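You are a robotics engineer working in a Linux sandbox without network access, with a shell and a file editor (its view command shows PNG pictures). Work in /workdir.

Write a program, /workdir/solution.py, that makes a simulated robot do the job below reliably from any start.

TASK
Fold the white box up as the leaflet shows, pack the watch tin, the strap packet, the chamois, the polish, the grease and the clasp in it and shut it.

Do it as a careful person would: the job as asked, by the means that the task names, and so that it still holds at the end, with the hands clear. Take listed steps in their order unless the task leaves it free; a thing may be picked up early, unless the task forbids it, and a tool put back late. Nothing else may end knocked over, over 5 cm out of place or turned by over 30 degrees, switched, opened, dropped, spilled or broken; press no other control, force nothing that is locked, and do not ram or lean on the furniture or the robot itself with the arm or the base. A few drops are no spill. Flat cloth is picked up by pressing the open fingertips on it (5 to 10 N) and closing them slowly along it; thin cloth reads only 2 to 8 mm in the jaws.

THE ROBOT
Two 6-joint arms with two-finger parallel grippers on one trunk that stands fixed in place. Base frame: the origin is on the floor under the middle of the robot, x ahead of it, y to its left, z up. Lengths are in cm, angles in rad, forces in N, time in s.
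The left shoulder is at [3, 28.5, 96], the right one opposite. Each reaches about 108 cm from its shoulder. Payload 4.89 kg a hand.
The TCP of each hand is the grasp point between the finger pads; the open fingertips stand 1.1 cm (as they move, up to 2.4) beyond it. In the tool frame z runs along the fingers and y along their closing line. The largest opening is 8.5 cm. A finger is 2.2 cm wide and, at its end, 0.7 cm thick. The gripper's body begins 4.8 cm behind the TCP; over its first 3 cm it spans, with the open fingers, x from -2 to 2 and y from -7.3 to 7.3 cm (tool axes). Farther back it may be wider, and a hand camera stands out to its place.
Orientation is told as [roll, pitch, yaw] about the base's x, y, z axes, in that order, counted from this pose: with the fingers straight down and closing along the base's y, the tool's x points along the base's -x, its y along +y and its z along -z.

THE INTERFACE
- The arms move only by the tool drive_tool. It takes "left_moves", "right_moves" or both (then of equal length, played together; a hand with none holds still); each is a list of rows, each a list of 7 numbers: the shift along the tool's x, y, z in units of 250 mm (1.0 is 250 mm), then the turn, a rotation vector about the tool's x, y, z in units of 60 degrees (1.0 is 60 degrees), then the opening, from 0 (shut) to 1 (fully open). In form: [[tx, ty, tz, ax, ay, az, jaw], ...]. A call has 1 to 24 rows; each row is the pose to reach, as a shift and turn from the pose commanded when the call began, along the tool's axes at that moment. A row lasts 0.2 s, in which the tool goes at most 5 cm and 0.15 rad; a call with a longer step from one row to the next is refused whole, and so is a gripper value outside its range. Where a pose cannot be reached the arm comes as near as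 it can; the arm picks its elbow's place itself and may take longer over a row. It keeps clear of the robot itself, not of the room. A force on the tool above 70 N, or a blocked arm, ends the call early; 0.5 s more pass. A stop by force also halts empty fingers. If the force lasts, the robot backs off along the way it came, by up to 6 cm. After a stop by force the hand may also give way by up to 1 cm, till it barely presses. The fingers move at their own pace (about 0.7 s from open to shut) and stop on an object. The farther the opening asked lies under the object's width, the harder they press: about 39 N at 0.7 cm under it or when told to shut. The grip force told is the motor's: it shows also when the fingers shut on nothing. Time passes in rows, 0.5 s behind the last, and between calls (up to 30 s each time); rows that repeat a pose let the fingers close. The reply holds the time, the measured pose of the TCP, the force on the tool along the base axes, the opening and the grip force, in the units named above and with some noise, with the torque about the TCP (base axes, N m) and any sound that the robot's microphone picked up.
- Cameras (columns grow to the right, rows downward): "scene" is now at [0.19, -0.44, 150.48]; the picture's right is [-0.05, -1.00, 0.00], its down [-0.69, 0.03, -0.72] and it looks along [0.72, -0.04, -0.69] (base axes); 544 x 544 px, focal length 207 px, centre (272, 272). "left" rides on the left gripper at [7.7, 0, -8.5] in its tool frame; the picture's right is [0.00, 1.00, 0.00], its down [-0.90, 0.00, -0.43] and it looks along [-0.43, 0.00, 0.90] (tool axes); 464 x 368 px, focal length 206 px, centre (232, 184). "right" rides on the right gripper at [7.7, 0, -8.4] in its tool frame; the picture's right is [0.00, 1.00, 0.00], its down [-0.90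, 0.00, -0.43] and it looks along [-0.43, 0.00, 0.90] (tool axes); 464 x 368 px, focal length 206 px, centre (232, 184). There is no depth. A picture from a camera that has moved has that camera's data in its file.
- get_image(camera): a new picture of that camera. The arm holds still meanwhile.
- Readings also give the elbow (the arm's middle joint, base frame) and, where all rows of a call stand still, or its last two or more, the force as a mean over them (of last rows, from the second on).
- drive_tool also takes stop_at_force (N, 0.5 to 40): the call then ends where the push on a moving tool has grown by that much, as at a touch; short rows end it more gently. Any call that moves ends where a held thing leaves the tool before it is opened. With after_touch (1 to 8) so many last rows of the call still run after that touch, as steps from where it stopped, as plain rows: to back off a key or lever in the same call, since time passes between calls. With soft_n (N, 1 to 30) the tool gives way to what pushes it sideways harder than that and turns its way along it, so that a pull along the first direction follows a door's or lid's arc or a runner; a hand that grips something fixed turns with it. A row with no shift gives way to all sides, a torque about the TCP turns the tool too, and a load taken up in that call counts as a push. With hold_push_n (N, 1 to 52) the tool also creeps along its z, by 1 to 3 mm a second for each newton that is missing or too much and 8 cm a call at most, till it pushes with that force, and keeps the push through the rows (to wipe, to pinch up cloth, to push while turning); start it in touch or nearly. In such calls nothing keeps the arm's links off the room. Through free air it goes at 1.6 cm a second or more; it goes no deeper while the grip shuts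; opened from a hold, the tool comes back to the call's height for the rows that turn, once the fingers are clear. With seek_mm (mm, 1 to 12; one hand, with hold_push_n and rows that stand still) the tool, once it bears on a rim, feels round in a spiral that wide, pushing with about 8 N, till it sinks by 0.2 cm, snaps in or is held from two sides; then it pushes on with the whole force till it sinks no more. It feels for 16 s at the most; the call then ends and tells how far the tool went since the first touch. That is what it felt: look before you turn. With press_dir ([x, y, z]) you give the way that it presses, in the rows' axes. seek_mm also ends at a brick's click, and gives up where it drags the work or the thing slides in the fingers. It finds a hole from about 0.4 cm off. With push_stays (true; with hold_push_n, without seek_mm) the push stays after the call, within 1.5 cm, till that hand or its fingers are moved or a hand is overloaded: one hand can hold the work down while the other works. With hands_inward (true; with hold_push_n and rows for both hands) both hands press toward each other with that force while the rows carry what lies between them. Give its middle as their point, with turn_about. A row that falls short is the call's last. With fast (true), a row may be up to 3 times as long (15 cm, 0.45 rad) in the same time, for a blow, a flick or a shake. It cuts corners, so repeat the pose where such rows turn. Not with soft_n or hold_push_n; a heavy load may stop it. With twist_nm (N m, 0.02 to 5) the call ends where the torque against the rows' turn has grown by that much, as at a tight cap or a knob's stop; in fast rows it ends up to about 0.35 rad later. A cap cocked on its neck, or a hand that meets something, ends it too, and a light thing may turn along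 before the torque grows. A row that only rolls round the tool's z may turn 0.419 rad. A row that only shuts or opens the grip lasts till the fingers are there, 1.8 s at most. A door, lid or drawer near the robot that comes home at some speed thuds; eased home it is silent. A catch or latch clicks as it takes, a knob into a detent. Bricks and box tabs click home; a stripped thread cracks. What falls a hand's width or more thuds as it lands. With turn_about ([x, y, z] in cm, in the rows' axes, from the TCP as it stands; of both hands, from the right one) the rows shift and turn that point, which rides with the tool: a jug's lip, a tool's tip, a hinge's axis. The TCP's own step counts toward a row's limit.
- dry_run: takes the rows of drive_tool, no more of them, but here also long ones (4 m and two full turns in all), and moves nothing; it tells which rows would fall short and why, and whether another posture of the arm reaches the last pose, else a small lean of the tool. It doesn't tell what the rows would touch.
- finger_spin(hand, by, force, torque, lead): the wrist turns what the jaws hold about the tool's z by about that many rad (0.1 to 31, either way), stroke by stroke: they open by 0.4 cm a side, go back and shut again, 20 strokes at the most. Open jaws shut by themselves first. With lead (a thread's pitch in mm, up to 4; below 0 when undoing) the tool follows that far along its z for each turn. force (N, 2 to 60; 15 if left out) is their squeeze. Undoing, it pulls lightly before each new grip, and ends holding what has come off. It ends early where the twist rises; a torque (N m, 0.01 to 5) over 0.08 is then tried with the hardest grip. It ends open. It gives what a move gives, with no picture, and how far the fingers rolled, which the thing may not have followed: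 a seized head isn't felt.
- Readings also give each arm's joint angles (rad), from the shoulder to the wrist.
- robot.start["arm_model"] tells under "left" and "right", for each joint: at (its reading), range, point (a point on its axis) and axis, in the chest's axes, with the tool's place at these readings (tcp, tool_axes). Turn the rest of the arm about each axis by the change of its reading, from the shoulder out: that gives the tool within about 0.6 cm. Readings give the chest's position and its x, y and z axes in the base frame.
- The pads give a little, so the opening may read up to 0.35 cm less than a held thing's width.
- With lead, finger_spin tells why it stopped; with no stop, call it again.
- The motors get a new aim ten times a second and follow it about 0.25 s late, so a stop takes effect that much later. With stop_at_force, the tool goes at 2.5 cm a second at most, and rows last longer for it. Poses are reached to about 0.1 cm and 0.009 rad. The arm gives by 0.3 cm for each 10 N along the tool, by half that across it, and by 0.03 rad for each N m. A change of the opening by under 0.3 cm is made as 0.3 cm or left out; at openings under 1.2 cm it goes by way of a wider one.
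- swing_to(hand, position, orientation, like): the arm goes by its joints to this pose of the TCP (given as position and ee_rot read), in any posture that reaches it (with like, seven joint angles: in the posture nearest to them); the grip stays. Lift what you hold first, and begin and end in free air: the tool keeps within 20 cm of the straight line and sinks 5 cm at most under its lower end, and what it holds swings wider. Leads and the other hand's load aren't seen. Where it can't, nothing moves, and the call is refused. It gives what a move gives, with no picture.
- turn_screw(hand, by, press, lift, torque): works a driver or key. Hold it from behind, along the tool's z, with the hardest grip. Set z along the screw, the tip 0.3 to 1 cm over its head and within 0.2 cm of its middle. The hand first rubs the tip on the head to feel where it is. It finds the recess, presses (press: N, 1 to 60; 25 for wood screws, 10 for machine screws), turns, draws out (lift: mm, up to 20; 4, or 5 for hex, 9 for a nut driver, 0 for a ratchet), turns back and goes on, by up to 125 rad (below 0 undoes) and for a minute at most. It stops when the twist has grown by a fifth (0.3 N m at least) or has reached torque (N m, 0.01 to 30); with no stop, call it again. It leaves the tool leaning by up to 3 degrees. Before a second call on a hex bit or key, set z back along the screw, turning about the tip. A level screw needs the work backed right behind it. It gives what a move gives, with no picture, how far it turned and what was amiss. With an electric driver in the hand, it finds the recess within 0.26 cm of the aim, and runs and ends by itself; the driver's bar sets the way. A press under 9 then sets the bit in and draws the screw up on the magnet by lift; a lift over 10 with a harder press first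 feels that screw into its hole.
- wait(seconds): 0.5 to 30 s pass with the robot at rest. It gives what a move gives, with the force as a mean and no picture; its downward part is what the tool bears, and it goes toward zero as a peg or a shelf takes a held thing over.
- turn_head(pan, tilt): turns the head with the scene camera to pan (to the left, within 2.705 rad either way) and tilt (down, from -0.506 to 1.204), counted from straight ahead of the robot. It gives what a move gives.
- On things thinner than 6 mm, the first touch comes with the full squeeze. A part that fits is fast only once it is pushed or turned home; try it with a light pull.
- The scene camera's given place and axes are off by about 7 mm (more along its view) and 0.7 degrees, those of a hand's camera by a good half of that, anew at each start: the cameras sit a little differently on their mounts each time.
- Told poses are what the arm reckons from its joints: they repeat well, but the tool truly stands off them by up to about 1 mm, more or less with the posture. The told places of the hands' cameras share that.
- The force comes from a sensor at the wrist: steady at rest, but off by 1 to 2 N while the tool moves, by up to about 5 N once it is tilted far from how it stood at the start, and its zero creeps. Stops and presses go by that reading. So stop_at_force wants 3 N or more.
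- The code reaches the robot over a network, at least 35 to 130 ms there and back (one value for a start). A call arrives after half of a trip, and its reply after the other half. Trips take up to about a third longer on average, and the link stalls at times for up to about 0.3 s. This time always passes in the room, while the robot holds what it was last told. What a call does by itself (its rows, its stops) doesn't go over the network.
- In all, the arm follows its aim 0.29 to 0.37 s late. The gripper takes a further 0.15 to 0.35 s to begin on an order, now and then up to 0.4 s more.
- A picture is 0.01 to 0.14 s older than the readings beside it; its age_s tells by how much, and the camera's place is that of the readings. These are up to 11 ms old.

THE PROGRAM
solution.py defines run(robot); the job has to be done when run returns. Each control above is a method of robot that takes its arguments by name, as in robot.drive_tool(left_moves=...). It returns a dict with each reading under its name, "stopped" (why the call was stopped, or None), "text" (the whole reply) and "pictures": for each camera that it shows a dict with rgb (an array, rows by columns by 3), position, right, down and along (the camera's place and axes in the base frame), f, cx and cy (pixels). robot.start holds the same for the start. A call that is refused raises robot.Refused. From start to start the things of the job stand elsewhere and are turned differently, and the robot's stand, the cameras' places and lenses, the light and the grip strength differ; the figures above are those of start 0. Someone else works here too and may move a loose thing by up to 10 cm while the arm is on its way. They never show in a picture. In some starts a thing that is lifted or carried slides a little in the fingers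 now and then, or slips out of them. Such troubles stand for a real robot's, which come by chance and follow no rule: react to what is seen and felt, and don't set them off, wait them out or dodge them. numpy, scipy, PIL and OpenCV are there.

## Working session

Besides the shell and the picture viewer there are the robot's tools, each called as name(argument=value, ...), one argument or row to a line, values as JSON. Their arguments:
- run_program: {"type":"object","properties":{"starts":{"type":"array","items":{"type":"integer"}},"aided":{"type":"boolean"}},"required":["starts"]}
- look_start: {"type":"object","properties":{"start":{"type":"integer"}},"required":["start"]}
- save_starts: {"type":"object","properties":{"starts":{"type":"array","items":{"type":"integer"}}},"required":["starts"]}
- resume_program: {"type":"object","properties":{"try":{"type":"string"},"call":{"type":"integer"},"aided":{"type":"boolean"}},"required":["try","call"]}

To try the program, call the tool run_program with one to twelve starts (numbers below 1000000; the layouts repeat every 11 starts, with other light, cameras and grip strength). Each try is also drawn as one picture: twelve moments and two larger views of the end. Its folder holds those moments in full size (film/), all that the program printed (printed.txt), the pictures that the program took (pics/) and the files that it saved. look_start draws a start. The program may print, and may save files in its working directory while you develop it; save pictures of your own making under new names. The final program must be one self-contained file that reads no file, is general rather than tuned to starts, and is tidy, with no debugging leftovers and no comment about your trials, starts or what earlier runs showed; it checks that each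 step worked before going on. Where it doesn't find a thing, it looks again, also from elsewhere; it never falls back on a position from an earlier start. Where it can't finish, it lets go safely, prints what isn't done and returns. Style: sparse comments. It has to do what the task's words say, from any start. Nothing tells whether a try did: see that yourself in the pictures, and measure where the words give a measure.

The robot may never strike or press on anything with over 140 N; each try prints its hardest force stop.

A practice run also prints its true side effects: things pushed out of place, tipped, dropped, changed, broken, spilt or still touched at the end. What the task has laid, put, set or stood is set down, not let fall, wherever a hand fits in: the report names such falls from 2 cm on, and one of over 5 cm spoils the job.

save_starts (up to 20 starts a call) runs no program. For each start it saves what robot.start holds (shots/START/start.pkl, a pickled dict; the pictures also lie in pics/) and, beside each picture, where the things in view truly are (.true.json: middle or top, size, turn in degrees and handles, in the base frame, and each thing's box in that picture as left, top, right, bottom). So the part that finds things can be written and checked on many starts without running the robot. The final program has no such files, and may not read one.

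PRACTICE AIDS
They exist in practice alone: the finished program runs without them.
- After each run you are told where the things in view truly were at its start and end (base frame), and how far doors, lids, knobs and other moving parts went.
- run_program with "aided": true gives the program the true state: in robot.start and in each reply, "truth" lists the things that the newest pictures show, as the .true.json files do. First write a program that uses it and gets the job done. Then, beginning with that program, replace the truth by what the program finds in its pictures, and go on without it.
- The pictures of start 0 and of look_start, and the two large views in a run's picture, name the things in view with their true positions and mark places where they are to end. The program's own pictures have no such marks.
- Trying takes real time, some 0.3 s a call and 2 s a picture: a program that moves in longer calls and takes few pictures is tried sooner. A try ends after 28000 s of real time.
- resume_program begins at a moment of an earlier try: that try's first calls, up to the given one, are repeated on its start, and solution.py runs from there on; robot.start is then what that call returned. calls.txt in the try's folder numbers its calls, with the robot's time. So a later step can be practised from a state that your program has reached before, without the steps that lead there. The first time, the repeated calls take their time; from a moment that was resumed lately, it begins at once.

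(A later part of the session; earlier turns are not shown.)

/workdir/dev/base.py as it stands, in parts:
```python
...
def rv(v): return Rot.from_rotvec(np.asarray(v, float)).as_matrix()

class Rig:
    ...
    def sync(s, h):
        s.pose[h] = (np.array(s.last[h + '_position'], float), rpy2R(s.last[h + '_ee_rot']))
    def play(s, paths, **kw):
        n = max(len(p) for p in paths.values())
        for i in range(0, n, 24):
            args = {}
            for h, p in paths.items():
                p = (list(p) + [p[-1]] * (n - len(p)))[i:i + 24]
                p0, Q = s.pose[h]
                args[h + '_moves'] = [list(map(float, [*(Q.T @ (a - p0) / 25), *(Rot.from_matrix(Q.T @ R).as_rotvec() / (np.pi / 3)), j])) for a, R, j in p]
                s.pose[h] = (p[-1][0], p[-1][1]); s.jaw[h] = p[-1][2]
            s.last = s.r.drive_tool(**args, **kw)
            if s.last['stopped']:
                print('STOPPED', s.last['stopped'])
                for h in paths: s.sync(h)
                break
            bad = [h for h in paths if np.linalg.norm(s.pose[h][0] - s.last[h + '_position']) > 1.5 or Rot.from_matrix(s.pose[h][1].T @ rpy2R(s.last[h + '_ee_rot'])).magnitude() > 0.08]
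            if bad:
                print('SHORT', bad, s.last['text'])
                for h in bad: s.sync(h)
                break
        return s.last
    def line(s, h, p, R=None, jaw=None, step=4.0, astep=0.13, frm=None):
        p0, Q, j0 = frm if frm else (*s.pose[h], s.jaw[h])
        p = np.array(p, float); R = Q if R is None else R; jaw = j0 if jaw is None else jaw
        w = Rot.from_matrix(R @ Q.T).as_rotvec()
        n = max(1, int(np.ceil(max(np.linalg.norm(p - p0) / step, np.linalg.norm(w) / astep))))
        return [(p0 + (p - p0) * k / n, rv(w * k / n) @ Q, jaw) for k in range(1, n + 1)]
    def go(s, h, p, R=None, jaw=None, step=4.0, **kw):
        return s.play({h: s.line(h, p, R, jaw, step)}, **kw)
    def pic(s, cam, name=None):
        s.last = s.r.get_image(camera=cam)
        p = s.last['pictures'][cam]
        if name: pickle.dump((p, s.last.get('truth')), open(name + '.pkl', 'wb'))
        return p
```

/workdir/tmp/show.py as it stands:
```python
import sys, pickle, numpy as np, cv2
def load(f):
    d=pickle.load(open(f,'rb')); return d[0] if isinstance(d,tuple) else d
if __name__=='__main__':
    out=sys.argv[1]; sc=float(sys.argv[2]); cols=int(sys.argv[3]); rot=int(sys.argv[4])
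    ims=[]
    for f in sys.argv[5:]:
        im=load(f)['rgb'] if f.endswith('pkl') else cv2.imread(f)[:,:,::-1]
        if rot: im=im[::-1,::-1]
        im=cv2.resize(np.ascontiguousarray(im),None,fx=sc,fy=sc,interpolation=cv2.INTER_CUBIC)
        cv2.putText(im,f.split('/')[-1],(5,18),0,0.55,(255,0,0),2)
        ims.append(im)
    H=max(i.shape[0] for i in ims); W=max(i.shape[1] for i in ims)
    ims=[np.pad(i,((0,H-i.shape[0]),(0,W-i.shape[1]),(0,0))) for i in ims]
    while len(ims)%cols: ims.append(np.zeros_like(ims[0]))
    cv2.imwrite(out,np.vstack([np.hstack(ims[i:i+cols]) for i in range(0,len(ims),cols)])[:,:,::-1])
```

View /workdir/tmp/m.png

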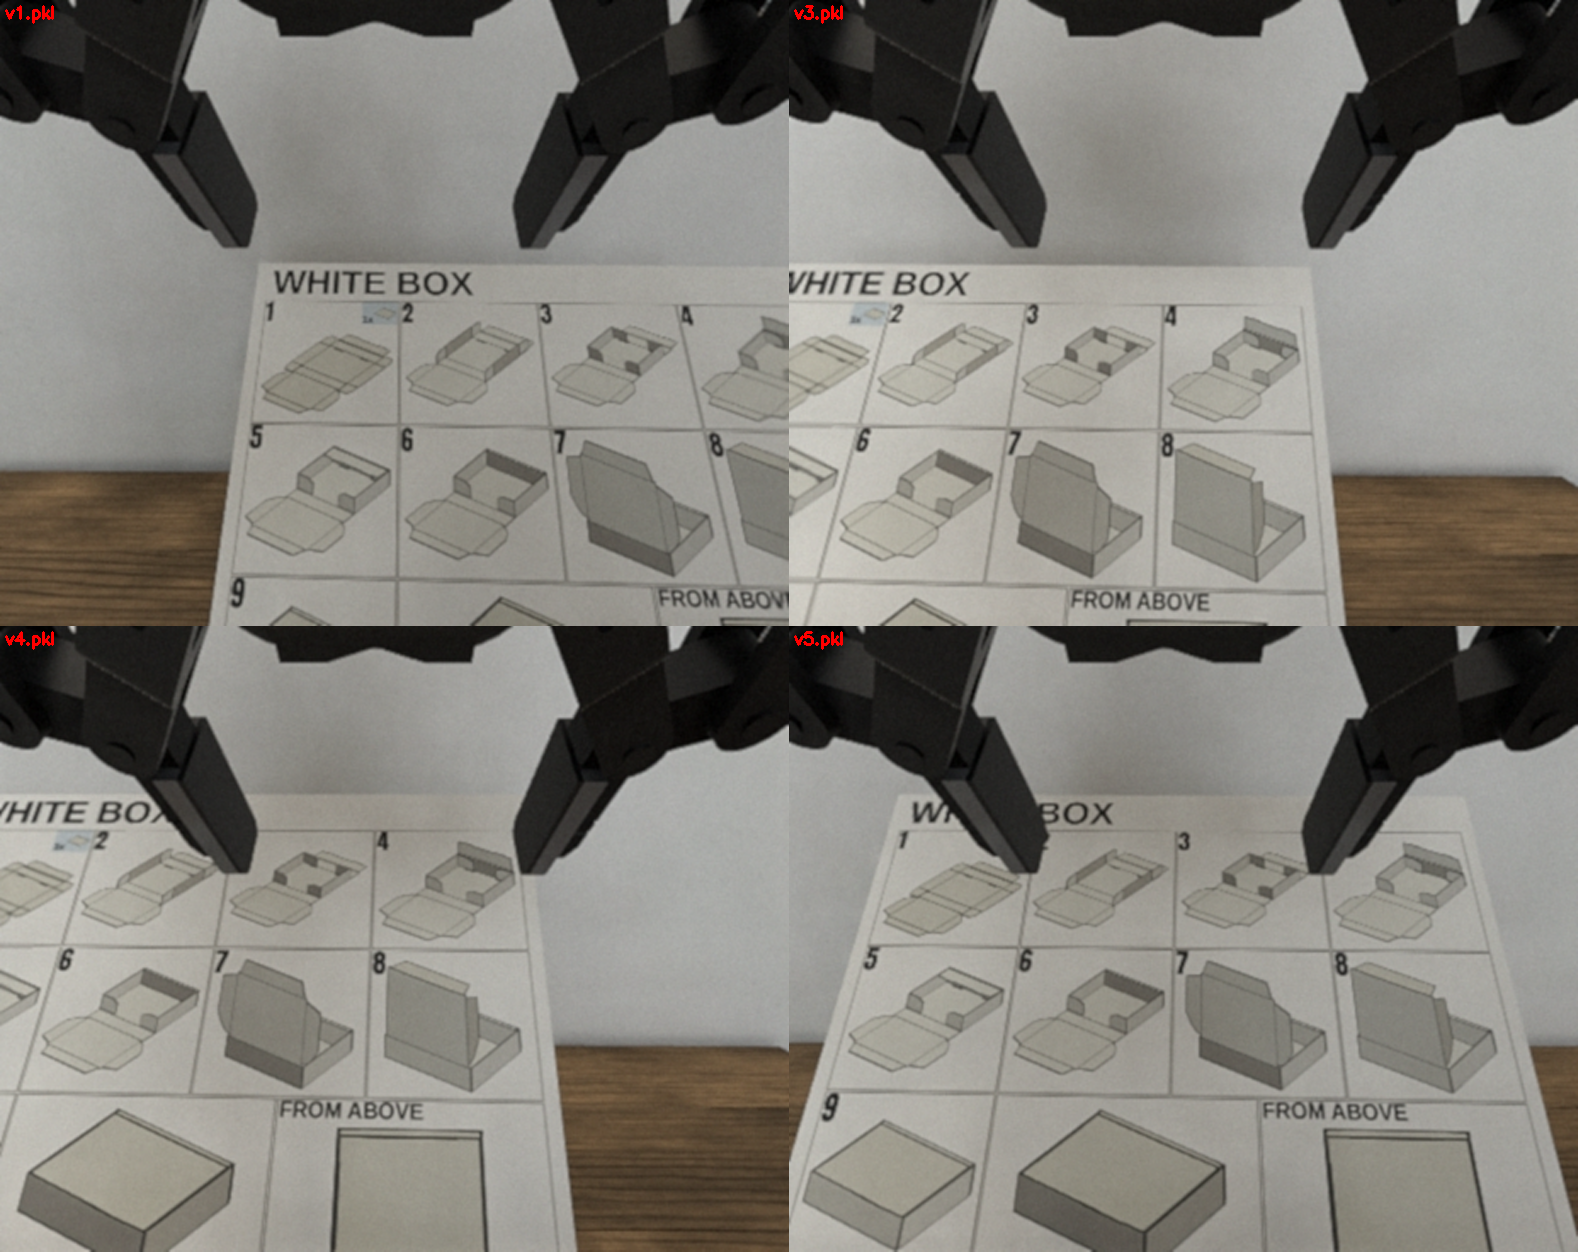

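View /workdir/tmp/m2.png

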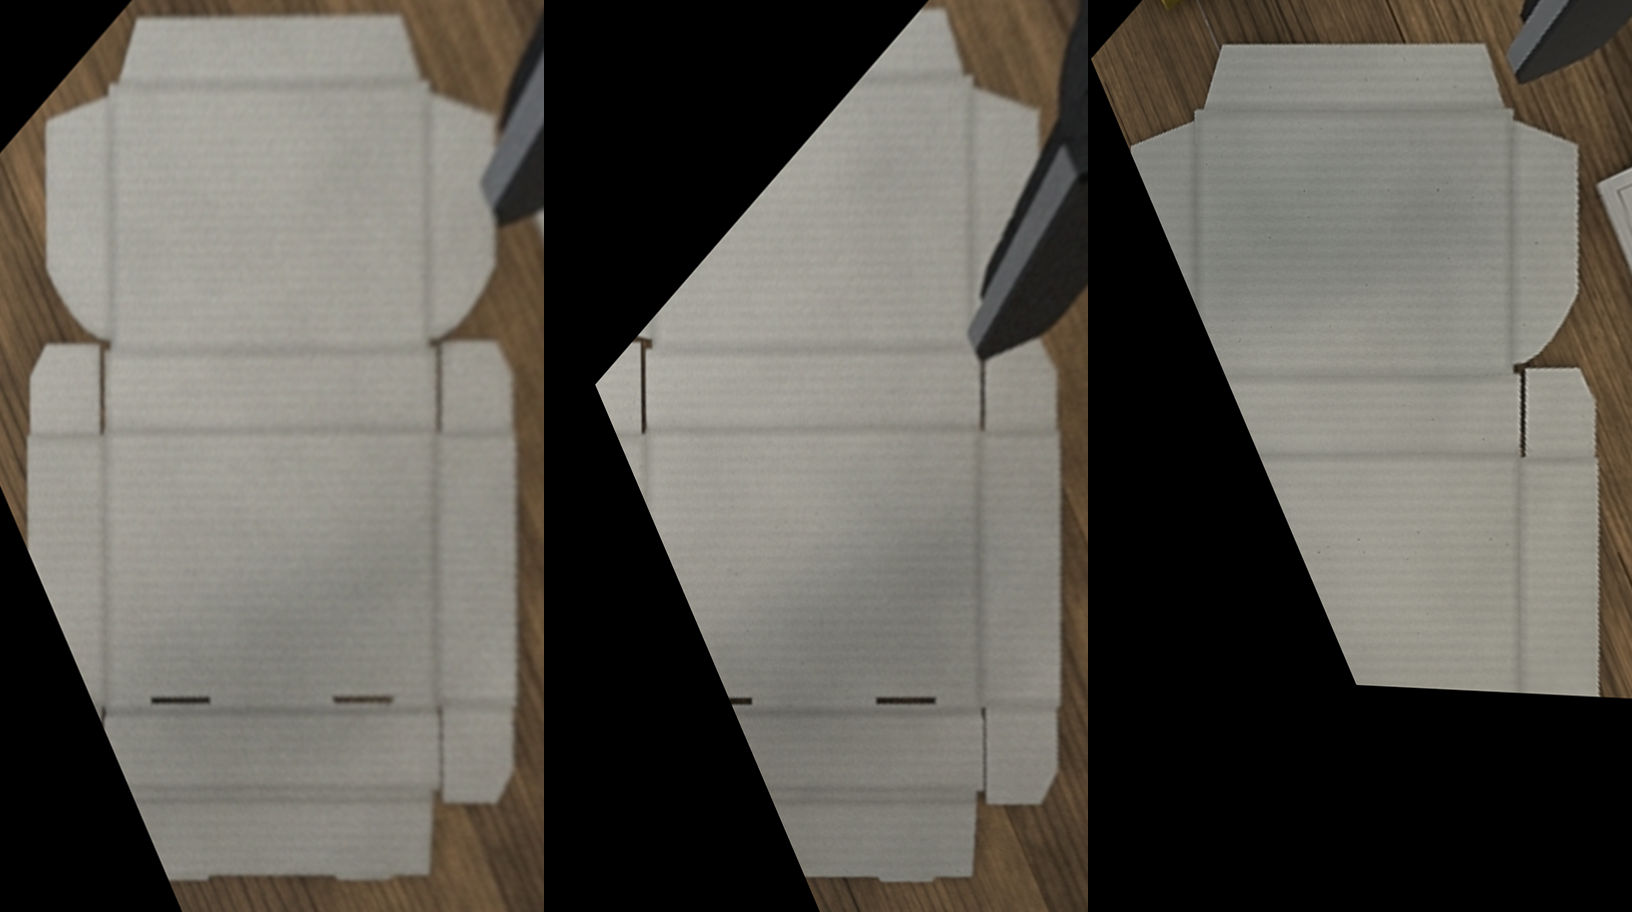

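```bash
cd /workdir; pip list 2>/dev/null | head -40; which gcc g++ cc; cat >> dev/base.py <<'E'

def frame(z, x):
    z = np.array(z, float); z /= np.linalg.norm(z)
    x = np.array(x, float); x -= z * (x @ z); x /= np.linalg.norm(x)
    return np.column_stack([x, np.cross(z, x), z])
def angles(r):
    return {t['name'][10:]: t['now'] for t in r['truth'] if 'now' in t}
def boxpose(r):
    t = [t for t in r['truth'] if t['name'] == 'white box'][0]
    return t['centre'], t['yaw'], t['tilt']
def rep(g, tag, h=None):
    r = g.last
    print(tag, 't', r['t'], *[(k[0], r[k + '_position'], r[k + '_contact_force']) for k in ([h] if h else ['left', 'right'])], *((boxpose(r), {k: v for k, v in angles(r).items() if abs(v) > 0.5}) if 'truth' in r else ()), r['stopped'] or '', [l for l in r['text'].split('\n') if 'sound' in l or 'hear' in l] or '')
E
cat > dev/t1.py <<'E'
def run(robot):
    g = Rig(robot)
    c, yaw, _ = boxpose(robot.start)
    B = rv([0,0,np.radians(yaw)]); O = np.array([c[0], c[1], 74.0])
    W = lambda p: O + B @ np.array(p, float)
    def tcp(tip, R): return W(tip) - R[:,2]*2.4
    Rr = B @ frame([0,0.45,-1],[0,-1,0])
    Rl = B @ frame([0,-0.3,-1],[-1,0,0])
    Rl = B @ frame([0,0,-1],[-1,0,0])
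    g.play({'right': g.line('right', tcp([2,-6,6],Rr), Rr, 0), 'left': g.line('left', tcp([-17.5,4,6],Rl), Rl, 0)})
    rep(g,'above')
    g.go('right', tcp([2,-6,1.5],Rr))
    g.go('right', tcp([2,-6,-1],Rr), step=0.2, stop_at_force=10)
    rep(g,'hold'); print(g.last['text'])
    g.go('left', tcp([-17.5,4,1.0],Rl))
    g.go('left', tcp([-17.5,4,-1],Rl), step=0.2, stop_at_force=4)
    rep(g,'touch')
    g.last = robot.wait(seconds=0.5); rep(g,'w'); g.sync('left')
    g.pic('left','a'); g.pic('right','b')
    p = g.pose['left'][0] + [0,0,0.1]
    g.go('left', p); rep(g,'up')
    g.go('left', p + B@[3,0,0], step=0.15, stop_at_force=3); rep(g,'edge')
    g.last = robot.wait(seconds=0.5); rep(g,'w'); g.sync('left')
    p = g.pose['left'][0]
    for k in range(1,6):
        g.go('left', p + B@[0.1*k,0,0.3*k]); rep(g,'lift')
    g.pic('left','c'); g.pic('right','d'); rep(g,'end')
E
cat dev/base.py dev/t1.py > solution.py
```

```text
which: no gcc in (/usr/local/sbin:/usr/local/bin:/usr/sbin:/usr/bin:/sbin:/bin)
which: no g++ in (/usr/local/sbin:/usr/local/bin:/usr/sbin:/usr/bin:/sbin:/bin)
which: no cc in (/usr/local/sbin:/usr/local/bin:/usr/sbin:/usr/bin:/sbin:/bin)
```

run_program(
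  starts=[0],
  aided=true,
)

```text
start 0: the program crashed; ended at 22 s after 18 calls; force stops 0; side effects: post box is still touched; picture: runs/004_start0/film.png
truly, at the start (base frame, cm): white box middle [75.9, -7.0, 74.1], turned -23.0 degrees; watch tin middle [98.1, -51.0, 75.1], turned 47.0 degrees; white box inside top [76.0, -6.9, 74.3], turned -23.0 degrees; strap packet middle [82.6, -52.8, 74.9], turned 75.0 degrees; chamois middle [81.9, 33.1, 74.8], turned 13.0 degrees; polish middle [77.0, -35.9, 74.9], turned -19.0 degrees; grease middle [93.8, 29.4, 74.9], turned 21.0 degrees; clasp middle [66.9, 22.6, 74.8], turned -130.0 degrees; white box left back ear middle [68.6, 8.0, 74.1], turned to 0.0 degrees (shut 90.0, open 0.0); white box left lid wing middle [73.7, 17.7, 74.1], turned to 0.0 degrees (shut 90.0, open 0.0); white box lid middle [84.3, 12.9, 74.1], turned to 0.0 degrees (shut 90.0, open 0.0); white box back wall middle [80.2, 3.2, 74.1], turned to -0.0 degrees (shut 90.0, open 0.0); white box left side middle [64.3, -2.2, 74.1], turned to 0.0 degrees (shut 90.0, open 0.0); white box lid flap middle [88.2, 22.3, 74.1], turned to 0.0 degrees (shut 90.0, open 0.0); white box right lid wing middle [95.1, 8.8, 74.1], turned to 0.0 degrees (shut 90.0, open 0.0); white box right back ear middle [91.8, -1.7, 74.1], turned to 0.0 degrees (shut 90.0, open 0.0)
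truly, at the end (base frame, cm): white box middle [77.6, -7.6, 74.2], turned -22.0 degrees; white box inside top [77.6, -7.5, 74.3], turned -22.0 degrees; grease middle [93.8, 29.4, 74.9], turned 21.0 degrees; clasp middle [66.9, 22.6, 74.8], turned -130.0 degrees; white box front wall middle [73.4, -17.9, 74.2], turned to 0.0 degrees (shut 90.0, open 0.0); white box left side middle [65.9, -2.9, 74.2], turned to 0.1 degrees (shut 90.0, open 0.0); white box wall top middle [72.4, -20.4, 74.2], turned to -0.0 degrees (shut 90.0, open 0.0); white box left back ear middle [70.0, 7.3, 74.2], turned to 0.0 degrees (shut 90.0, open 0.0); white box inner wall middle [71.4, -22.9, 74.2], turned to -0.0 degrees (shut 90.0, open 0.0); white box right front ear middle [85.0, -22.7, 74.2], turned to 0.0 degrees (shut 90.0, open 0.0); white box left front ear middle [61.7, -13.4, 74.2], turned to 0.0 degrees (shut 90.0, open 0.0); white box right side middle [89.2, -12.3, 74.2], turned to 0.0 degrees (shut 90.0, open 0.0); white box back wall middle [81.7, 2.7, 74.2], turned to -0.0 degrees (shut 90.0, open 0.0); white box left lid wing middle [75.0, 17.1, 74.2], turned to 0.0 degrees (shut 90.0, open 0.0); white box right back ear middle [93.3, -2.1, 74.2], turned to 0.0 degrees (shut 90.0, open 0.0); white box lid middle [85.6, 12.5, 74.1], turned to 0.0 degrees (shut 90.0, open 0.0)
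truly, parts that move: white box left back ear turns from 90 (shut) to 0 (open) degrees: 0 at the start, 0 to 0 on the way, 0 at the end; white box left lid wing turns from 90 (shut) to 0 (open) degrees: 0 at the start, 0 to 0 on the way, 0 at the end; white box lid turns from 90 (shut) to 0 (open) degrees: 0 at the start, 0 to 0 on the way, 0 at the end; white box back wall turns from 90 (shut) to 0 (open) degrees: -0 at the start, -0 to -0 on the way, -0 at the end; white box left side turns from 90 (shut) to 0 (open) degrees: 0 at the start, 0 to 0.1 on the way, 0.1 at the end; white box lid flap turns from 90 (shut) to 0 (open) degrees: 0 at the start, 0 to 0 on the way, 0 at the end; white box right lid wing turns from 90 (shut) to 0 (open) degrees: 0 at the start, 0 to 0 on the way, 0 at the end; white box right back ear turns from 90 (shut) to 0 (open) degrees: 0 at the start, 0 to 0 on the way, 0 at the end
eft hand): the force on the tool changed by as much as was asked; the commanded pose now lies on the row's line, as far along as the tool got
touch t 9.1 ('l', [61.33, 3.51, 76.36], [0.4, 0.0, 1.0]) ('r', [74.95, -14.26, 76.97], [0.6, -0.1, 0.9]) ([75.9, -7.0, 74.2], -23.0, 0) {} stopped in row 8 (left hand): the force on the tool changed by as much as was asked; the commanded pose now lies on the row's line, as far along as the tool got 
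w t 10.2 ('l', [61.33, 3.51, 76.36], [0.3, -0.1, 0.3]) ('r', [74.96, -14.26, 76.97], [0.5, 0.4, 0.3]) ([75.9, -7.0, 74.2], -23.0, 0) {}  
up t 11.2 ('l', [61.34, 3.51, 76.43], [0.5, 0.1, 0.1]) ('r', [74.96, -14.26, 76.97], [0.6, -0.1, 0.2]) ([75.9, -7.0, 74.2], -23.0, 0) {}  
edge t 16.0 ('l', [64.1, 2.37, 76.42], [-0.4, -0.1, 0.1]) ('r', [74.96, -14.26, 76.97], [0.6, 0.2, 0.7]) ([77.5, -7.6, 74.2], -22.0, 0) {}  
w t 17.1 ('l', [64.1, 2.37, 76.4], [0.3, 0.1, 0.0]) ('r', [74.96, -14.26, 76.97], [0.5, -0.2, 0.1]) ([77.5, -7.6, 74.2], -22.0, 0) {}  
lift t 18.0 ('l', [64.19, 2.26, 76.72], [-0.1, 0.3, -0.3]) ('r', [74.96, -14.26, 76.97], [0.8, 0.1, 0.1]) ([77.6, -7.6, 74.2], -22.0, 0) {}  
lift t 18.8 ('l', [64.3, 2.25, 77.03], [0.1, 0.2, -0.2]) ('r', [74.96, -14.26, 76.97], [0.7, -0.1, 0.4]) ([77.6, -7.6, 74.2], -22.0, 0) {}  
lift t 19.7 ('l', [64.39, 2.25, 77.33], [0.0, 0.6, -0.3]) ('r', [74.96, -14.26, 76.97], [0.8, 0.1, 0.5]) ([77.6, -7.6, 74.2], -22.0, 0) {}  
lift t 20.6 ('l', [64.49, 2.15, 77.62], [0.3, 0.3, -0.2]) ('r', [74.96, -14.26, 76.97], [0.9, 0.2, 0.4]) ([77.6, -7.6, 74.2], -22.0, 0) {}  
lift t 21.4 ('l', [64.58, 2.14, 77.95], [0.2, 0.1, -0.1]) ('r', [74.96, -14.26, 76.97], [0.3, -0.1, 0.3]) ([77.6, -7.6, 74.2], -22.0, 0) {}  
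Traceback (most recent call last):
  File "solution.py", line 89, in run
    g.pic('left','c'); g.pic('right','d'); rep(g,'end')
                                           ~~~^^^^^^^^^
  File "solution.py", line 62, in rep
    print(tag, 't', r['t'], *[(k[0], r[k + '_position'], r[k + '_contact_force']) for k in ([h] if h else ['left', 'right'])], *((boxpose(r), {k: v for k, v in angles(r).items() if abs(v) > 0.5}) if 'truth' in r else ()), r['stopped'] or '', [l for l in r['text'].split('\n') if 'sound' in l or 'hear' in l] or '')
                    ~^^^^^
KeyError: 't'
```

```bash
cd /workdir; d=$(ls -d runs/* | tail -1); cat $d/printed.txt | cut -c1-300; python3 tmp/show.py tmp/m.png 1.3 2 1 $d/{a,b,c,d}.pkl
```

```text
above t 2.7 ('l', [61.34, 3.54, 82.43], [0.6, 0.1, 0.0]) ('r', [74.97, -14.17, 82.15], [0.4, -0.3, 0.3]) ([75.9, -7.0, 74.1], -23.0, 0) {}  
STOPPED stopped in row 8 (right hand): the force on the tool changed by as much as was asked; the commanded pose now lies on the row's line, as far along as the tool got
hold t 5.9 ('l', [61.34, 3.51, 82.4], [0.2, 0.2, 0.0]) ('r', [74.97, -14.26, 76.96], [0.9, 0.3, 1.1]) ([75.9, -7.0, 74.1], -23.0, 0) {} stopped in row 8 (right hand): the force on the tool changed by as much as was asked; the commanded pose now lies on the row's line, as far along as the tool got 
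t: 5.9
left_position: [61.34, 3.51, 82.4]
left_ee_rot: [0.002, 0.0, -0.403]
left_contact_force: [0.2, 0.2, 0.0]
left_torque: [-0.02, 0.04, -0.01]
left_finger_gap: 0.0
left_grasp_force: 31.0
left_joint angles: [0.408, 0.627, 0.0, 1.597, 2.224, 1.573, 0.005]
left_elbow: [28.62, 31.49, 130.39]
right_position: [74.97, -14.26, 76.96]
right_ee_rot: [-0.002, -0.424, 1.168]
right_contact_force: [0.9, 0.3, 1.1]
right_torque: [0.01, 0.09, 0.06]
right_finger_gap: 0.0
right_grasp_force: 28.6
right_joint angles: [0.079, 0.789, 0.0, 1.614, 2.611, 1.197, -1.049]
right_elbow: [35.99, -38.9, 125.98]
right joints allow a turn about the tool's z of: [4.014, -1.92]
chest position: [0.01, 0.01, 95.98]
chest axes: [[1.0, 0.0, 0.0], [0.0, 1.0, 0.0], [0.0, 0.0, 1.0]]
head pan, tilt: [-0.051, 0.768]
stopped in row 8 (right hand): the force on the tool changed by as much as was asked; the commanded pose now lies on the row's line, as far along as the tool got
STOPPED stopped in row 8 (left hand): the force on the tool changed by as much as was asked; the commanded pose now lies on the row's line, as far along as the tool got
touch t 9.1 ('l', [61.33, 3.51, 76.36], [0.4, 0.0, 1.0]) ('r', [74.95, -14.26, 76.97], [0.6, -0.1, 0.9]) ([75.9, -7.0, 74.2], -23.0, 0) {} stopped in row 8 (left hand): the force on the tool changed by as much as was asked; the commanded pose now lies on the row's line, as far along as the tool got 
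w t 10.2 ('l', [61.33, 3.51, 76.36], [0.3, -0.1, 0.3]) ('r', [74.96, -14.26, 76.97], [0.5, 0.4, 0.3]) ([75.9, -7.0, 74.2], -23.0, 0) {}  
up t 11.2 ('l', [61.34, 3.51, 76.43], [0.5, 0.1, 0.1]) ('r', [74.96, -14.26, 76.97], [0.6, -0.1, 0.2]) ([75.9, -7.0, 74.2], -23.0, 0) {}  
edge t 16.0 ('l', [64.1, 2.37, 76.42], [-0.4, -0.1, 0.1]) ('r', [74.96, -14.26, 76.97], [0.6, 0.2, 0.7]) ([77.5, -7.6, 74.2], -22.0, 0) {}  
w t 17.1 ('l', [64.1, 2.37, 76.4], [0.3, 0.1, 0.0]) ('r', [74.96, -14.26, 76.97], [0.5, -0.2, 0.1]) ([77.5, -7.6, 74.2], -22.0, 0) {}  
lift t 18.0 ('l', [64.19, 2.26, 76.72], [-0.1, 0.3, -0.3]) ('r', [74.96, -14.26, 76.97], [0.8, 0.1, 0.1]) ([77.6, -7.6, 74.2], -22.0, 0) {}  
lift t 18.8 ('l', [64.3, 2.25, 77.03], [0.1, 0.2, -0.2]) ('r', [74.96, -14.26, 76.97], [0.7, -0.1, 0.4]) ([77.6, -7.6, 74.2], -22.0, 0) {}  
lift t 19.7 ('l', [64.39, 2.25, 77.33], [0.0, 0.6, -0.3]) ('r', [74.96, -14.26, 76.97], [0.8, 0.1, 0.5]) ([77.6, -7.6, 74.2], -22.0, 0) {}  
lift t 20.6 ('l', [64.49, 2.15, 77.62], [0.3, 0.3, -0.2]) ('r', [74.96, -14.26, 76.97], [0.9, 0.2, 0.4]) ([77.6, -7.6, 74.2], -22.0, 0) {}  
lift t 21.4 ('l', [64.58, 2.14, 77.95], [0.2, 0.1, -0.1]) ('r', [74.96, -14.26, 76.97], [0.3, -0.1, 0.3]) ([77.6, -7.6, 74.2], -22.0, 0) {}  
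Traceback (most recent call last):
  File "solution.py", line 89, in run
    g.pic('left','c'); g.pic('right','d'); rep(g,'end')
                                           ~~~^^^^^^^^^
  File "solution.py", line 62, in rep
    print(tag, 't', r['t'], *[(k[0], r[k + '_position'], r[k + '_contact_force']) for k in ([h] if h else ['left', 'right'])], *((boxpose(r), {k: v for k, v in angles(r).items() if abs(v) > 0.5}) if 'truth' in r else ()), r['stopped'] or '', [l for l in r['text'].split('\n') if 'sound' in l or 'hear
                    ~^^^^^
KeyError: 't'
```

```bash
cd /workdir; python3 - <<'E'
s=open('dev/base.py').read()
s=s.replace("""        s.last = s.r.get_image(camera=cam)
        p = s.last['pictures'][cam]
        if name: pickle.dump((p, s.last.get('truth')), open(name + '.pkl', 'wb'))""","""        r = s.r.get_image(camera=cam)
        p = r['pictures'][cam]
        if 'truth' in r: s.last['truth'] = r['truth']
        if name: pickle.dump((p, r.get('truth')), open(name + '.pkl', 'wb'))""")
s=s.replace("print('STOPPED', s.last['stopped'])","print('STOPPED', s.last['stopped'][:70])")
s=s.replace("r['stopped'] or '', [l","[l")
open('dev/base.py','w').write(s)
E
cat > dev/t1.py <<'E'
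def run(robot):
    g = Rig(robot)
    c, yaw, _ = boxpose(robot.start)
    B = rv([0,0,np.radians(yaw)]); O = np.array([c[0], c[1], 74.0])
    W = lambda p: O + B @ np.array(p, float)
    def tcp(tip, R): return W(tip) - R[:,2]*2.4
    Rr = B @ frame([0,0.45,-1],[0,-1,0])
    Rl = B @ frame([0,0,-1],[-1,0,0])
    g.play({'right': g.line('right', tcp([-2,-4,6],Rr), Rr, 0), 'left': g.line('left', tcp([-17.5,4,6],Rl), Rl, 0)})
    g.go('right', tcp([-2,-4,1.5],Rr))
    g.go('right', tcp([-2,-4,-1],Rr), step=0.2, stop_at_force=4)
    g.go('right', g.pose['right'][0]-[0,0,0.5])
    rep(g,'hold')
    g.go('left', tcp([-17.5,4,1.0],Rl))
    g.go('left', tcp([-17.5,4,-1],Rl), step=0.2, stop_at_force=4)
    rep(g,'touch')
    p = g.pose['left'][0] + [0,0,0.08]
    g.go('left', p); rep(g,'up')
    g.go('left', p + B@[3,0,0], step=0.15, stop_at_force=3); rep(g,'edge')
    g.pic('left','a'); g.pic('right','b')
    p = g.pose['left'][0] + B@[0.1,0,0]
    g.go('left',p); rep(g,'push')
    for k in range(1,6):
        a=np.radians(4*k)
        g.go('left', p + B@[4.9*(1-np.cos(a)),0,4.9*np.sin(a)]); rep(g,'lift')
    g.pic('left','c'); g.pic('right','d'); rep(g,'end')
E
cat dev/base.py dev/t1.py > solution.py
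```

```text
(no output)
```

run_program(
  starts=[0],
  aided=true,
)

```text
start 0: the program ran to its end; ended at 21 s after 18 calls; force stops 0; side effects: post box is still touched; picture: runs/005_start0/film.png
truly, at the start (base frame, cm): white box middle [75.9, -7.0, 74.1], turned -23.0 degrees; watch tin middle [98.1, -51.0, 75.1], turned 47.0 degrees; white box inside top [76.0, -6.9, 74.3], turned -23.0 degrees; strap packet middle [82.6, -52.8, 74.9], turned 75.0 degrees; chamois middle [81.9, 33.1, 74.8], turned 13.0 degrees; polish middle [77.0, -35.9, 74.9], turned -19.0 degrees; grease middle [93.8, 29.4, 74.9], turned 21.0 degrees; clasp middle [66.9, 22.6, 74.8], turned -130.0 degrees; white box left back ear middle [68.6, 8.0, 74.1], turned to 0.0 degrees (shut 90.0, open 0.0); white box left lid wing middle [73.7, 17.7, 74.1], turned to 0.0 degrees (shut 90.0, open 0.0); white box lid middle [84.3, 12.9, 74.1], turned to 0.0 degrees (shut 90.0, open 0.0); white box back wall middle [80.2, 3.2, 74.1], turned to -0.0 degrees (shut 90.0, open 0.0); white box left side middle [64.3, -2.2, 74.1], turned to 0.0 degrees (shut 90.0, open 0.0); white box lid flap middle [88.2, 22.3, 74.1], turned to 0.0 degrees (shut 90.0, open 0.0); white box right lid wing middle [95.1, 8.8, 74.1], turned to 0.0 degrees (shut 90.0, open 0.0); white box right back ear middle [91.8, -1.7, 74.1], turned to 0.0 degrees (shut 90.0, open 0.0)
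truly, at the end (base frame, cm): white box middle [77.4, -7.7, 74.1], turned -23.0 degrees; white box inside top [77.5, -7.5, 74.3], turned -23.0 degrees; clasp middle [66.9, 22.6, 74.8], turned -130.0 degrees; white box left side middle [65.8, -2.9, 74.2], turned to 0.2 degrees (shut 90.0, open 0.0); white box front wall middle [73.2, -17.9, 74.2], turned to 0.0 degrees (shut 90.0, open 0.0); white box left back ear middle [70.0, 7.3, 74.2], turned to 0.0 degrees (shut 90.0, open 0.0); white box wall top middle [72.1, -20.4, 74.2], turned to -0.0 degrees (shut 90.0, open 0.0); white box left front ear middle [61.5, -13.2, 74.2], turned to 0.0 degrees (shut 90.0, open 0.0); white box inner wall middle [71.1, -22.9, 74.2], turned to -0.0 degrees (shut 90.0, open 0.0); white box back wall middle [81.6, 2.6, 74.1], turned to -0.0 degrees (shut 90.0, open 0.0); white box right side middle [89.0, -12.5, 74.2], turned to 0.0 degrees (shut 90.0, open 0.0); white box left lid wing middle [75.1, 17.0, 74.2], turned to 0.0 degrees (shut 90.0, open 0.0); white box right back ear middle [93.2, -2.3, 74.2], turned to 0.0 degrees (shut 90.0, open 0.0); white box lid middle [85.7, 12.3, 74.1], turned to 0.0 degrees (shut 90.0, open 0.0); white box right lid wing middle [96.5, 8.2, 74.2], turned to 0.0 degrees (shut 90.0, open 0.0); white box lid flap middle [89.6, 21.6, 74.1], turned to 0.0 degrees (shut 90.0, open 0.0)
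truly, parts that move: white box left back ear turns from 90 (shut) to 0 (open) degrees: 0 at the start, 0 to 0 on the way, 0 at the end; white box left lid wing turns from 90 (shut) to 0 (open) degrees: 0 at the start, 0 to 0 on the way, 0 at the end; white box lid turns from 90 (shut) to 0 (open) degrees: 0 at the start, 0 to 0 on the way, 0 at the end; white box back wall turns from 90 (shut) to 0 (open) degrees: -0 at the start, -0 to -0 on the way, -0 at the end; white box left side turns from 90 (shut) to 0 (open) degrees: 0 at the start, 0 to 0.2 on the way, 0.2 at the end; white box lid flap turns from 90 (shut) to 0 (open) degrees: 0 at the start, 0 to 0 on the way, 0 at the end; white box right lid wing turns from 90 (shut) to 0 (open) degrees: 0 at the start, 0 to 0 on the way, 0 at the end; white box right back ear turns from 90 (shut) to 0 (open) degrees: 0 at the start, 0 to 0 on the way, 0 at the end
STOPPED stopped in row 6 (right hand): the force on the tool changed by as muc
hold t 6.5 ('l', [61.29, 3.55, 82.36], [0.5, 0.3, 0.1]) ('r', [72.13, -10.83, 76.93], [-1.9, 0.0, 10.5]) ([75.9, -7.0, 74.1], -23.0, 0) {} 
STOPPED stopped in row 8 (left hand): the force on the tool changed by as much
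touch t 9.7 ('l', [61.29, 3.55, 76.33], [0.4, 0.1, 1.2]) ('r', [72.13, -10.83, 76.96], [0.8, 0.2, 1.9]) ([75.9, -7.0, 74.1], -23.0, 0) {} 
up t 10.6 ('l', [61.28, 3.55, 76.33], [0.2, -0.1, 0.5]) ('r', [72.13, -10.83, 76.96], [0.7, 0.4, 1.6]) ([75.9, -7.0, 74.1], -23.0, 0) {} 
edge t 15.3 ('l', [64.04, 2.39, 76.38], [-1.2, 0.5, 0.6]) ('r', [72.12, -10.84, 76.97], [0.5, -0.2, 1.6]) ([77.3, -7.7, 74.1], -23.0, 0) {} 
push t 16.3 ('l', [64.12, 2.39, 76.38], [-1.3, 0.4, 0.2]) ('r', [72.13, -10.84, 76.97], [0.8, 0.1, 1.7]) ([77.4, -7.7, 74.1], -23.0, 0) {} 
lift t 17.1 ('l', [64.13, 2.4, 76.69], [0.3, 0.5, -0.2]) ('r', [72.13, -10.84, 76.97], [0.6, 0.1, 1.6]) ([77.4, -7.7, 74.1], -23.0, 0) {} 
lift t 18.0 ('l', [64.2, 2.38, 77.03], [-0.1, 0.2, -0.7]) ('r', [72.13, -10.84, 76.97], [0.5, 0.3, 1.3]) ([77.4, -7.7, 74.1], -23.0, 0) {} 
lift t 18.9 ('l', [64.28, 2.3, 77.41], [0.2, 0.7, -0.2]) ('r', [72.13, -10.84, 76.97], [0.2, 0.6, 1.5]) ([77.4, -7.7, 74.1], -23.0, 0) {} 
lift t 19.8 ('l', [64.27, 2.29, 77.72], [0.1, 0.6, -0.2]) ('r', [72.13, -10.84, 76.97], [0.2, 0.4, 1.3]) ([77.4, -7.7, 74.2], -23.0, 0) {} 
lift t 20.6 ('l', [64.42, 2.29, 78.05], [0.1, 0.1, 0.0]) ('r', [72.13, -10.84, 76.97], [0.4, 0.3, 1.6]) ([77.4, -7.7, 74.2], -23.0, 0) {} 
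end t 20.6 ('l', [64.42, 2.29, 78.05], [0.1, 0.1, 0.0]) ('r', [72.13, -10.84, 76.97], [0.4, 0.3, 1.6]) ([77.4, -7.7, 74.1], -23.0, 0) {}
```

```bash
cd /workdir; d=$(ls -d runs/* | tail -1); cat $d/printed.txt | head -6| cut -c1-300; python3 tmp/show.py tmp/m.png 1.3 2 1 $d/{a,b,c,d}.pkl
```

```text
STOPPED stopped in row 6 (right hand): the force on the tool changed by as muc
hold t 6.5 ('l', [61.29, 3.55, 82.36], [0.5, 0.3, 0.1]) ('r', [72.13, -10.83, 76.93], [-1.9, 0.0, 10.5]) ([75.9, -7.0, 74.1], -23.0, 0) {} 
STOPPED stopped in row 8 (left hand): the force on the tool changed by as much
touch t 9.7 ('l', [61.29, 3.55, 76.33], [0.4, 0.1, 1.2]) ('r', [72.13, -10.83, 76.96], [0.8, 0.2, 1.9]) ([75.9, -7.0, 74.1], -23.0, 0) {} 
up t 10.6 ('l', [61.28, 3.55, 76.33], [0.2, -0.1, 0.5]) ('r', [72.13, -10.83, 76.96], [0.7, 0.4, 1.6]) ([75.9, -7.0, 74.1], -23.0, 0) {} 
edge t 15.3 ('l', [64.04, 2.39, 76.38], [-1.2, 0.5, 0.6]) ('r', [72.12, -10.84, 76.97], [0.5, -0.2, 1.6]) ([77.3, -7.7, 74.1], -23.0, 0) {} 
```

View /workdir/tmp/m.png

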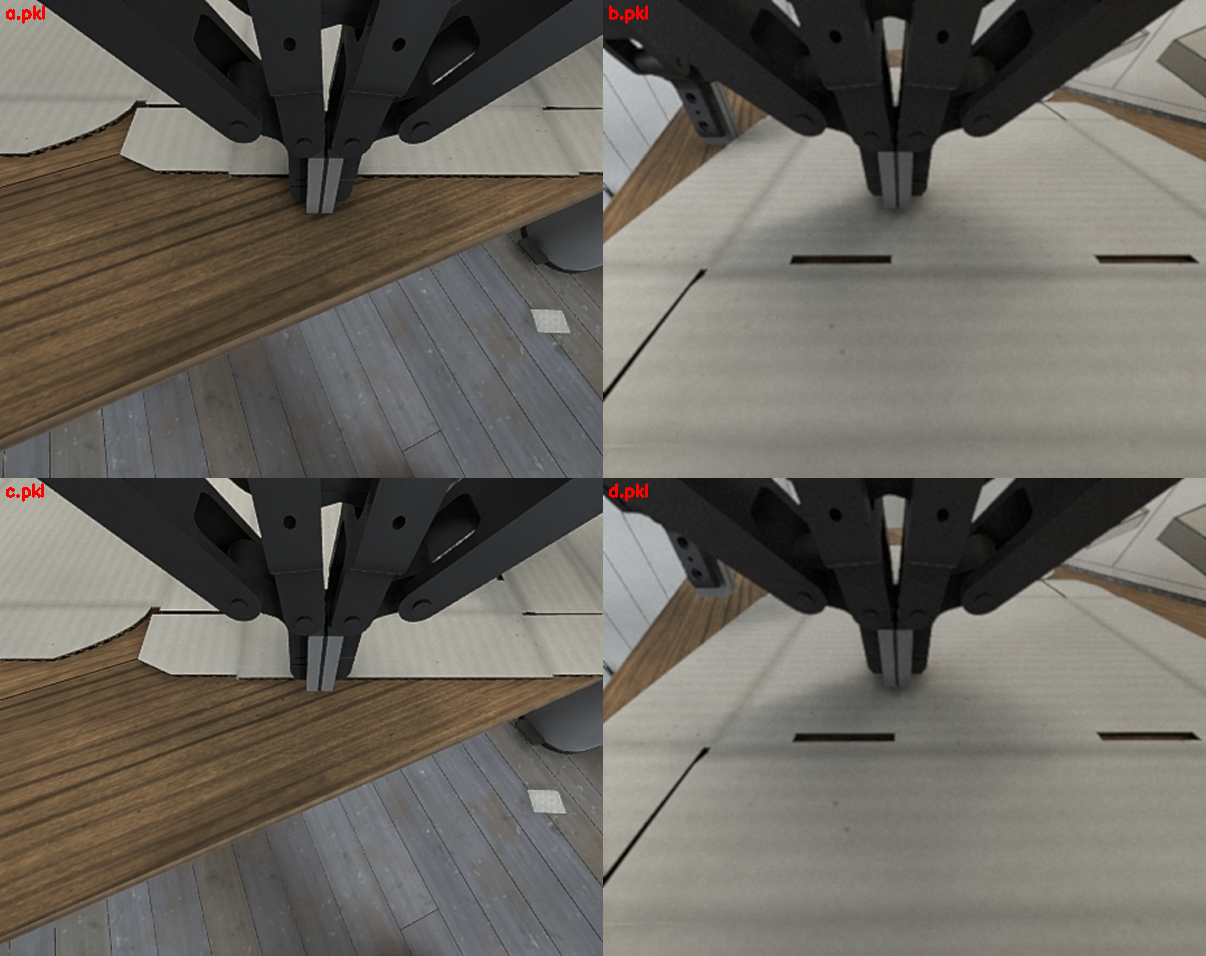

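```bash
cd /workdir; cat >> dev/base.py <<'E'
def hold(g, h, n=15):
    p, R = g.pose[h]
    g.play({h: [(p, R, g.jaw[h])] * 4}, hold_push_n=n, push_stays=True, press_dir=list(map(float, R.T @ [0, 0, -1])))
    g.sync(h)
E
python3 - <<'E'
s=open('dev/t1.py').read()
s=s.replace("g.go('right', g.pose['right'][0]-[0,0,0.5])","hold(g,'right',20); print(g.last['text'][-300:])")
s=s.replace("range(1,6)","range(1,8)")
open('dev/t1.py','w').write(s)
E
cat dev/base.py dev/t1.py > solution.py
```

```text
(no output)
```

run_program(
  starts=[0],
  aided=true,
)

```text
start 0: the program ran to its end; ended at 22 s after 20 calls; force stops 0; side effects: post box is still touched; picture: runs/006_start0/film.png
truly, at the start (base frame, cm): white box middle [75.9, -7.0, 74.1], turned -23.0 degrees; watch tin middle [98.1, -51.0, 75.1], turned 47.0 degrees; white box inside top [76.0, -6.9, 74.3], turned -23.0 degrees; strap packet middle [82.6, -52.8, 74.9], turned 75.0 degrees; chamois middle [81.9, 33.1, 74.8], turned 13.0 degrees; polish middle [77.0, -35.9, 74.9], turned -19.0 degrees; grease middle [93.8, 29.4, 74.9], turned 21.0 degrees; clasp middle [66.9, 22.6, 74.8], turned -130.0 degrees; white box left back ear middle [68.6, 8.0, 74.1], turned to 0.0 degrees (shut 90.0, open 0.0); white box left lid wing middle [73.7, 17.7, 74.1], turned to 0.0 degrees (shut 90.0, open 0.0); white box lid middle [84.3, 12.9, 74.1], turned to 0.0 degrees (shut 90.0, open 0.0); white box back wall middle [80.2, 3.2, 74.1], turned to -0.0 degrees (shut 90.0, open 0.0); white box left side middle [64.3, -2.2, 74.1], turned to 0.0 degrees (shut 90.0, open 0.0); white box lid flap middle [88.2, 22.3, 74.1], turned to 0.0 degrees (shut 90.0, open 0.0); white box right lid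 wing middle [95.1, 8.8, 74.1], turned to 0.0 degrees (shut 90.0, open 0.0); white box right back ear middle [91.8, -1.7, 74.1], turned to 0.0 degrees (shut 90.0, open 0.0)
truly, at the end (base frame, cm): white box middle [76.0, -7.0, 74.1], turned -23.0 degrees; white box inside top [76.1, -6.9, 74.3], turned -23.0 degrees; clasp middle [66.9, 22.6, 74.8], turned -130.0 degrees; white box left side middle [64.4, -2.2, 74.2], turned to 0.9 degrees (shut 90.0, open 0.0); white box front wall middle [71.7, -17.3, 74.2], turned to 0.0 degrees (shut 90.0, open 0.0); white box left back ear middle [68.7, 8.0, 74.2], turned to 0.0 degrees (shut 90.0, open 0.0); white box wall top middle [70.6, -19.8, 74.2], turned to -0.0 degrees (shut 90.0, open 0.0); white box inner wall middle [69.6, -22.3, 74.2], turned to -0.0 degrees (shut 90.0, open 0.0); white box left front ear middle [60.1, -12.5, 74.2], turned to 0.0 degrees (shut 90.0, open 0.0); white box right side middle [87.6, -11.9, 74.2], turned to 0.0 degrees (shut 90.0, open 0.0); white box back wall middle [80.3, 3.2, 74.1], turned to 0.0 degrees (shut 90.0, open 0.0); white box left lid wing middle [73.9, 17.7, 74.2], turned to 0.0 degrees (shut 90.0, open 0.0); white box right back ear middle [91.8, -1.8, 74.2], turned to 0.0 degrees (shut 90.0, open 0.0); white box lid middle [84.4, 12.9, 74.1], turned to -0.0 degrees (shut 90.0, open 0.0); white box lid flap middle [88.3, 22.2, 74.1], turned to 0.0 degrees (shut 90.0, open 0.0); leaflet middle [108.5, -10.7, 87.3], turned -91.0 degrees
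truly, parts that move: white box left back ear turns from 90 (shut) to 0 (open) degrees: 0 at the start, 0 to 0 on the way, 0 at the end; white box left lid wing turns from 90 (shut) to 0 (open) degrees: 0 at the start, 0 to 0 on the way, 0 at the end; white box lid turns from 90 (shut) to 0 (open) degrees: 0 at the start, 0 to 0 on the way, -0 at the end; white box back wall turns from 90 (shut) to 0 (open) degrees: -0 at the start, -0 to -0 on the way, 0 at the end; white box left side turns from 90 (shut) to 0 (open) degrees: 0 at the start, 0 to 0.9 on the way, 0.9 at the end; white box lid flap turns from 90 (shut) to 0 (open) degrees: 0 at the start, 0 to 0 on the way, 0 at the end; white box right lid wing turns from 90 (shut) to 0 (open) degrees: 0 at the start, 0 to 0 on the way, 0 at the end; white box right back ear turns from 90 (shut) to 0 (open) degrees: 0 at the start, 0 to 0 on the way, 0 at the end
w 6 (right hand): the force on the tool changed by as muc
angles: [0.136, 0.768, 0.0, 1.672, 2.67, 1.211, -0.99]
right_elbow: [35.2, -37.3, 126.63]
right joints allow a turn about the tool's z of: [4.014, -1.92]
chest position: [-0.04, 0.02, 95.98]
chest axes: [[1.0, 0.0, 0.0006], [0.0, 1.0, -0.0001], [-0.0006, 0.0001, 1.0]]
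head pan, tilt: [-0.051, 0.768]
hold t 7.1 ('l', [61.27, 3.56, 82.38], [0.4, 0.0, 0.2]) ('r', [72.12, -10.84, 76.92], [-4.2, -0.3, 19.4]) ([75.9, -7.0, 74.1], -23.0, 0) {} 
STOPPED stopped in row 7 (left hand): the force on the tool changed by as much
touch t 10.3 ('l', [61.26, 3.55, 76.36], [0.0, 0.1, 0.5]) ('r', [72.13, -10.84, 76.92], [-4.2, -0.1, 19.5]) ([75.9, -7.0, 74.1], -23.0, 0) {} 
up t 11.1 ('l', [61.27, 3.55, 76.38], [0.3, 0.1, 0.5]) ('r', [72.13, -10.84, 76.92], [-4.0, -0.3, 19.1]) ([75.9, -7.0, 74.1], -23.0, 0) {} 
STOPPED stopped in row 13 (left hand): the force on the tool changed by as muc
edge t 14.2 ('l', [62.63, 2.94, 76.44], [0.1, 0.5, -0.2]) ('r', [72.16, -10.85, 76.92], [-2.9, -0.3, 18.8]) ([76.0, -7.0, 74.1], -23.0, 0) {} 
push t 15.2 ('l', [62.72, 2.94, 76.41], [-0.9, 0.2, 0.1]) ('r', [72.16, -10.85, 76.92], [-3.3, -0.7, 19.2]) ([76.0, -7.0, 74.1], -23.0, 0) {} 
lift t 16.1 ('l', [62.8, 2.95, 76.78], [0.3, -0.1, -0.1]) ('r', [72.16, -10.85, 76.92], [-3.1, -0.5, 19.1]) ([76.0, -7.0, 74.1], -23.0, 0) {'left side': 0.9} 
lift t 17.0 ('l', [62.84, 2.95, 77.11], [-0.1, -0.1, -0.3]) ('r', [72.17, -10.85, 76.92], [-3.2, -0.4, 19.2]) ([76.0, -7.0, 74.1], -23.0, 0) {'left side': 0.9} 
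lift t 17.8 ('l', [62.88, 2.87, 77.44], [-0.1, 0.0, -0.4]) ('r', [72.17, -10.85, 76.92], [-2.9, -0.3, 18.8]) ([76.0, -7.0, 74.1], -23.0, 0) {'left side': 0.9} 
lift t 18.7 ('l', [62.93, 2.85, 77.7], [0.0, 0.3, -0.4]) ('r', [72.17, -10.85, 76.92], [-3.0, -0.3, 19.1]) ([76.0, -7.0, 74.1], -23.0, 0) {'left side': 0.9} 
lift t 19.6 ('l', [63.07, 2.84, 78.09], [0.1, 0.7, -0.3]) ('r', [72.17, -10.85, 76.92], [-2.5, -0.5, 19.0]) ([76.0, -7.0, 74.1], -23.0, 0) {'left side': 0.9} 
lift t 20.4 ('l', [63.12, 2.75, 78.41], [0.3, 0.3, -0.6]) ('r', [72.17, -10.85, 76.92], [-2.8, -0.7, 19.0]) ([76.0, -7.0, 74.1], -23.0, 0) {'left side': 0.9} 
lift t 21.3 ('l', [63.26, 2.74, 78.73], [0.2, 0.3, -0.3]) ('r', [72.17, -10.85, 76.92], [-3.0, -0.7, 19.1]) ([76.0, -7.0, 74.1], -23.0, 0) {'left side': 0.9} 
end t 21.3 ('l', [63.26, 2.74, 78.73], [0.2, 0.3, -0.3]) ('r', [72.17, -10.85, 76.92], [-3.0, -0.7, 19.1]) ([76.0, -7.0, 74.1], -23.0, 0) {'left side': 0.9}
```

```bash
cd /workdir; d=$(ls -d runs/* | tail -1); cat $d/printed.txt | head -12| cut -c1-300; python3 tmp/show.py tmp/m.png 1.3 2 1 $d/{c,d}.pkl
```

```text
STOPPED stopped in row 6 (right hand): the force on the tool changed by as muc
angles: [0.136, 0.768, 0.0, 1.672, 2.67, 1.211, -0.99]
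right_elbow: [35.2, -37.3, 126.63]
right joints allow a turn about the tool's z of: [4.014, -1.92]
chest position: [-0.04, 0.02, 95.98]
chest axes: [[1.0, 0.0, 0.0006], [0.0, 1.0, -0.0001], [-0.0006, 0.0001, 1.0]]
head pan, tilt: [-0.051, 0.768]
hold t 7.1 ('l', [61.27, 3.56, 82.38], [0.4, 0.0, 0.2]) ('r', [72.12, -10.84, 76.92], [-4.2, -0.3, 19.4]) ([75.9, -7.0, 74.1], -23.0, 0) {} 
STOPPED stopped in row 7 (left hand): the force on the tool changed by as much
touch t 10.3 ('l', [61.26, 3.55, 76.36], [0.0, 0.1, 0.5]) ('r', [72.13, -10.84, 76.92], [-4.2, -0.1, 19.5]) ([75.9, -7.0, 74.1], -23.0, 0) {} 
up t 11.1 ('l', [61.27, 3.55, 76.38], [0.3, 0.1, 0.5]) ('r', [72.13, -10.84, 76.92], [-4.0, -0.3, 19.1]) ([75.9, -7.0, 74.1], -23.0, 0) {} 
STOPPED stopped in row 13 (left hand): the force on the tool changed by as muc
```

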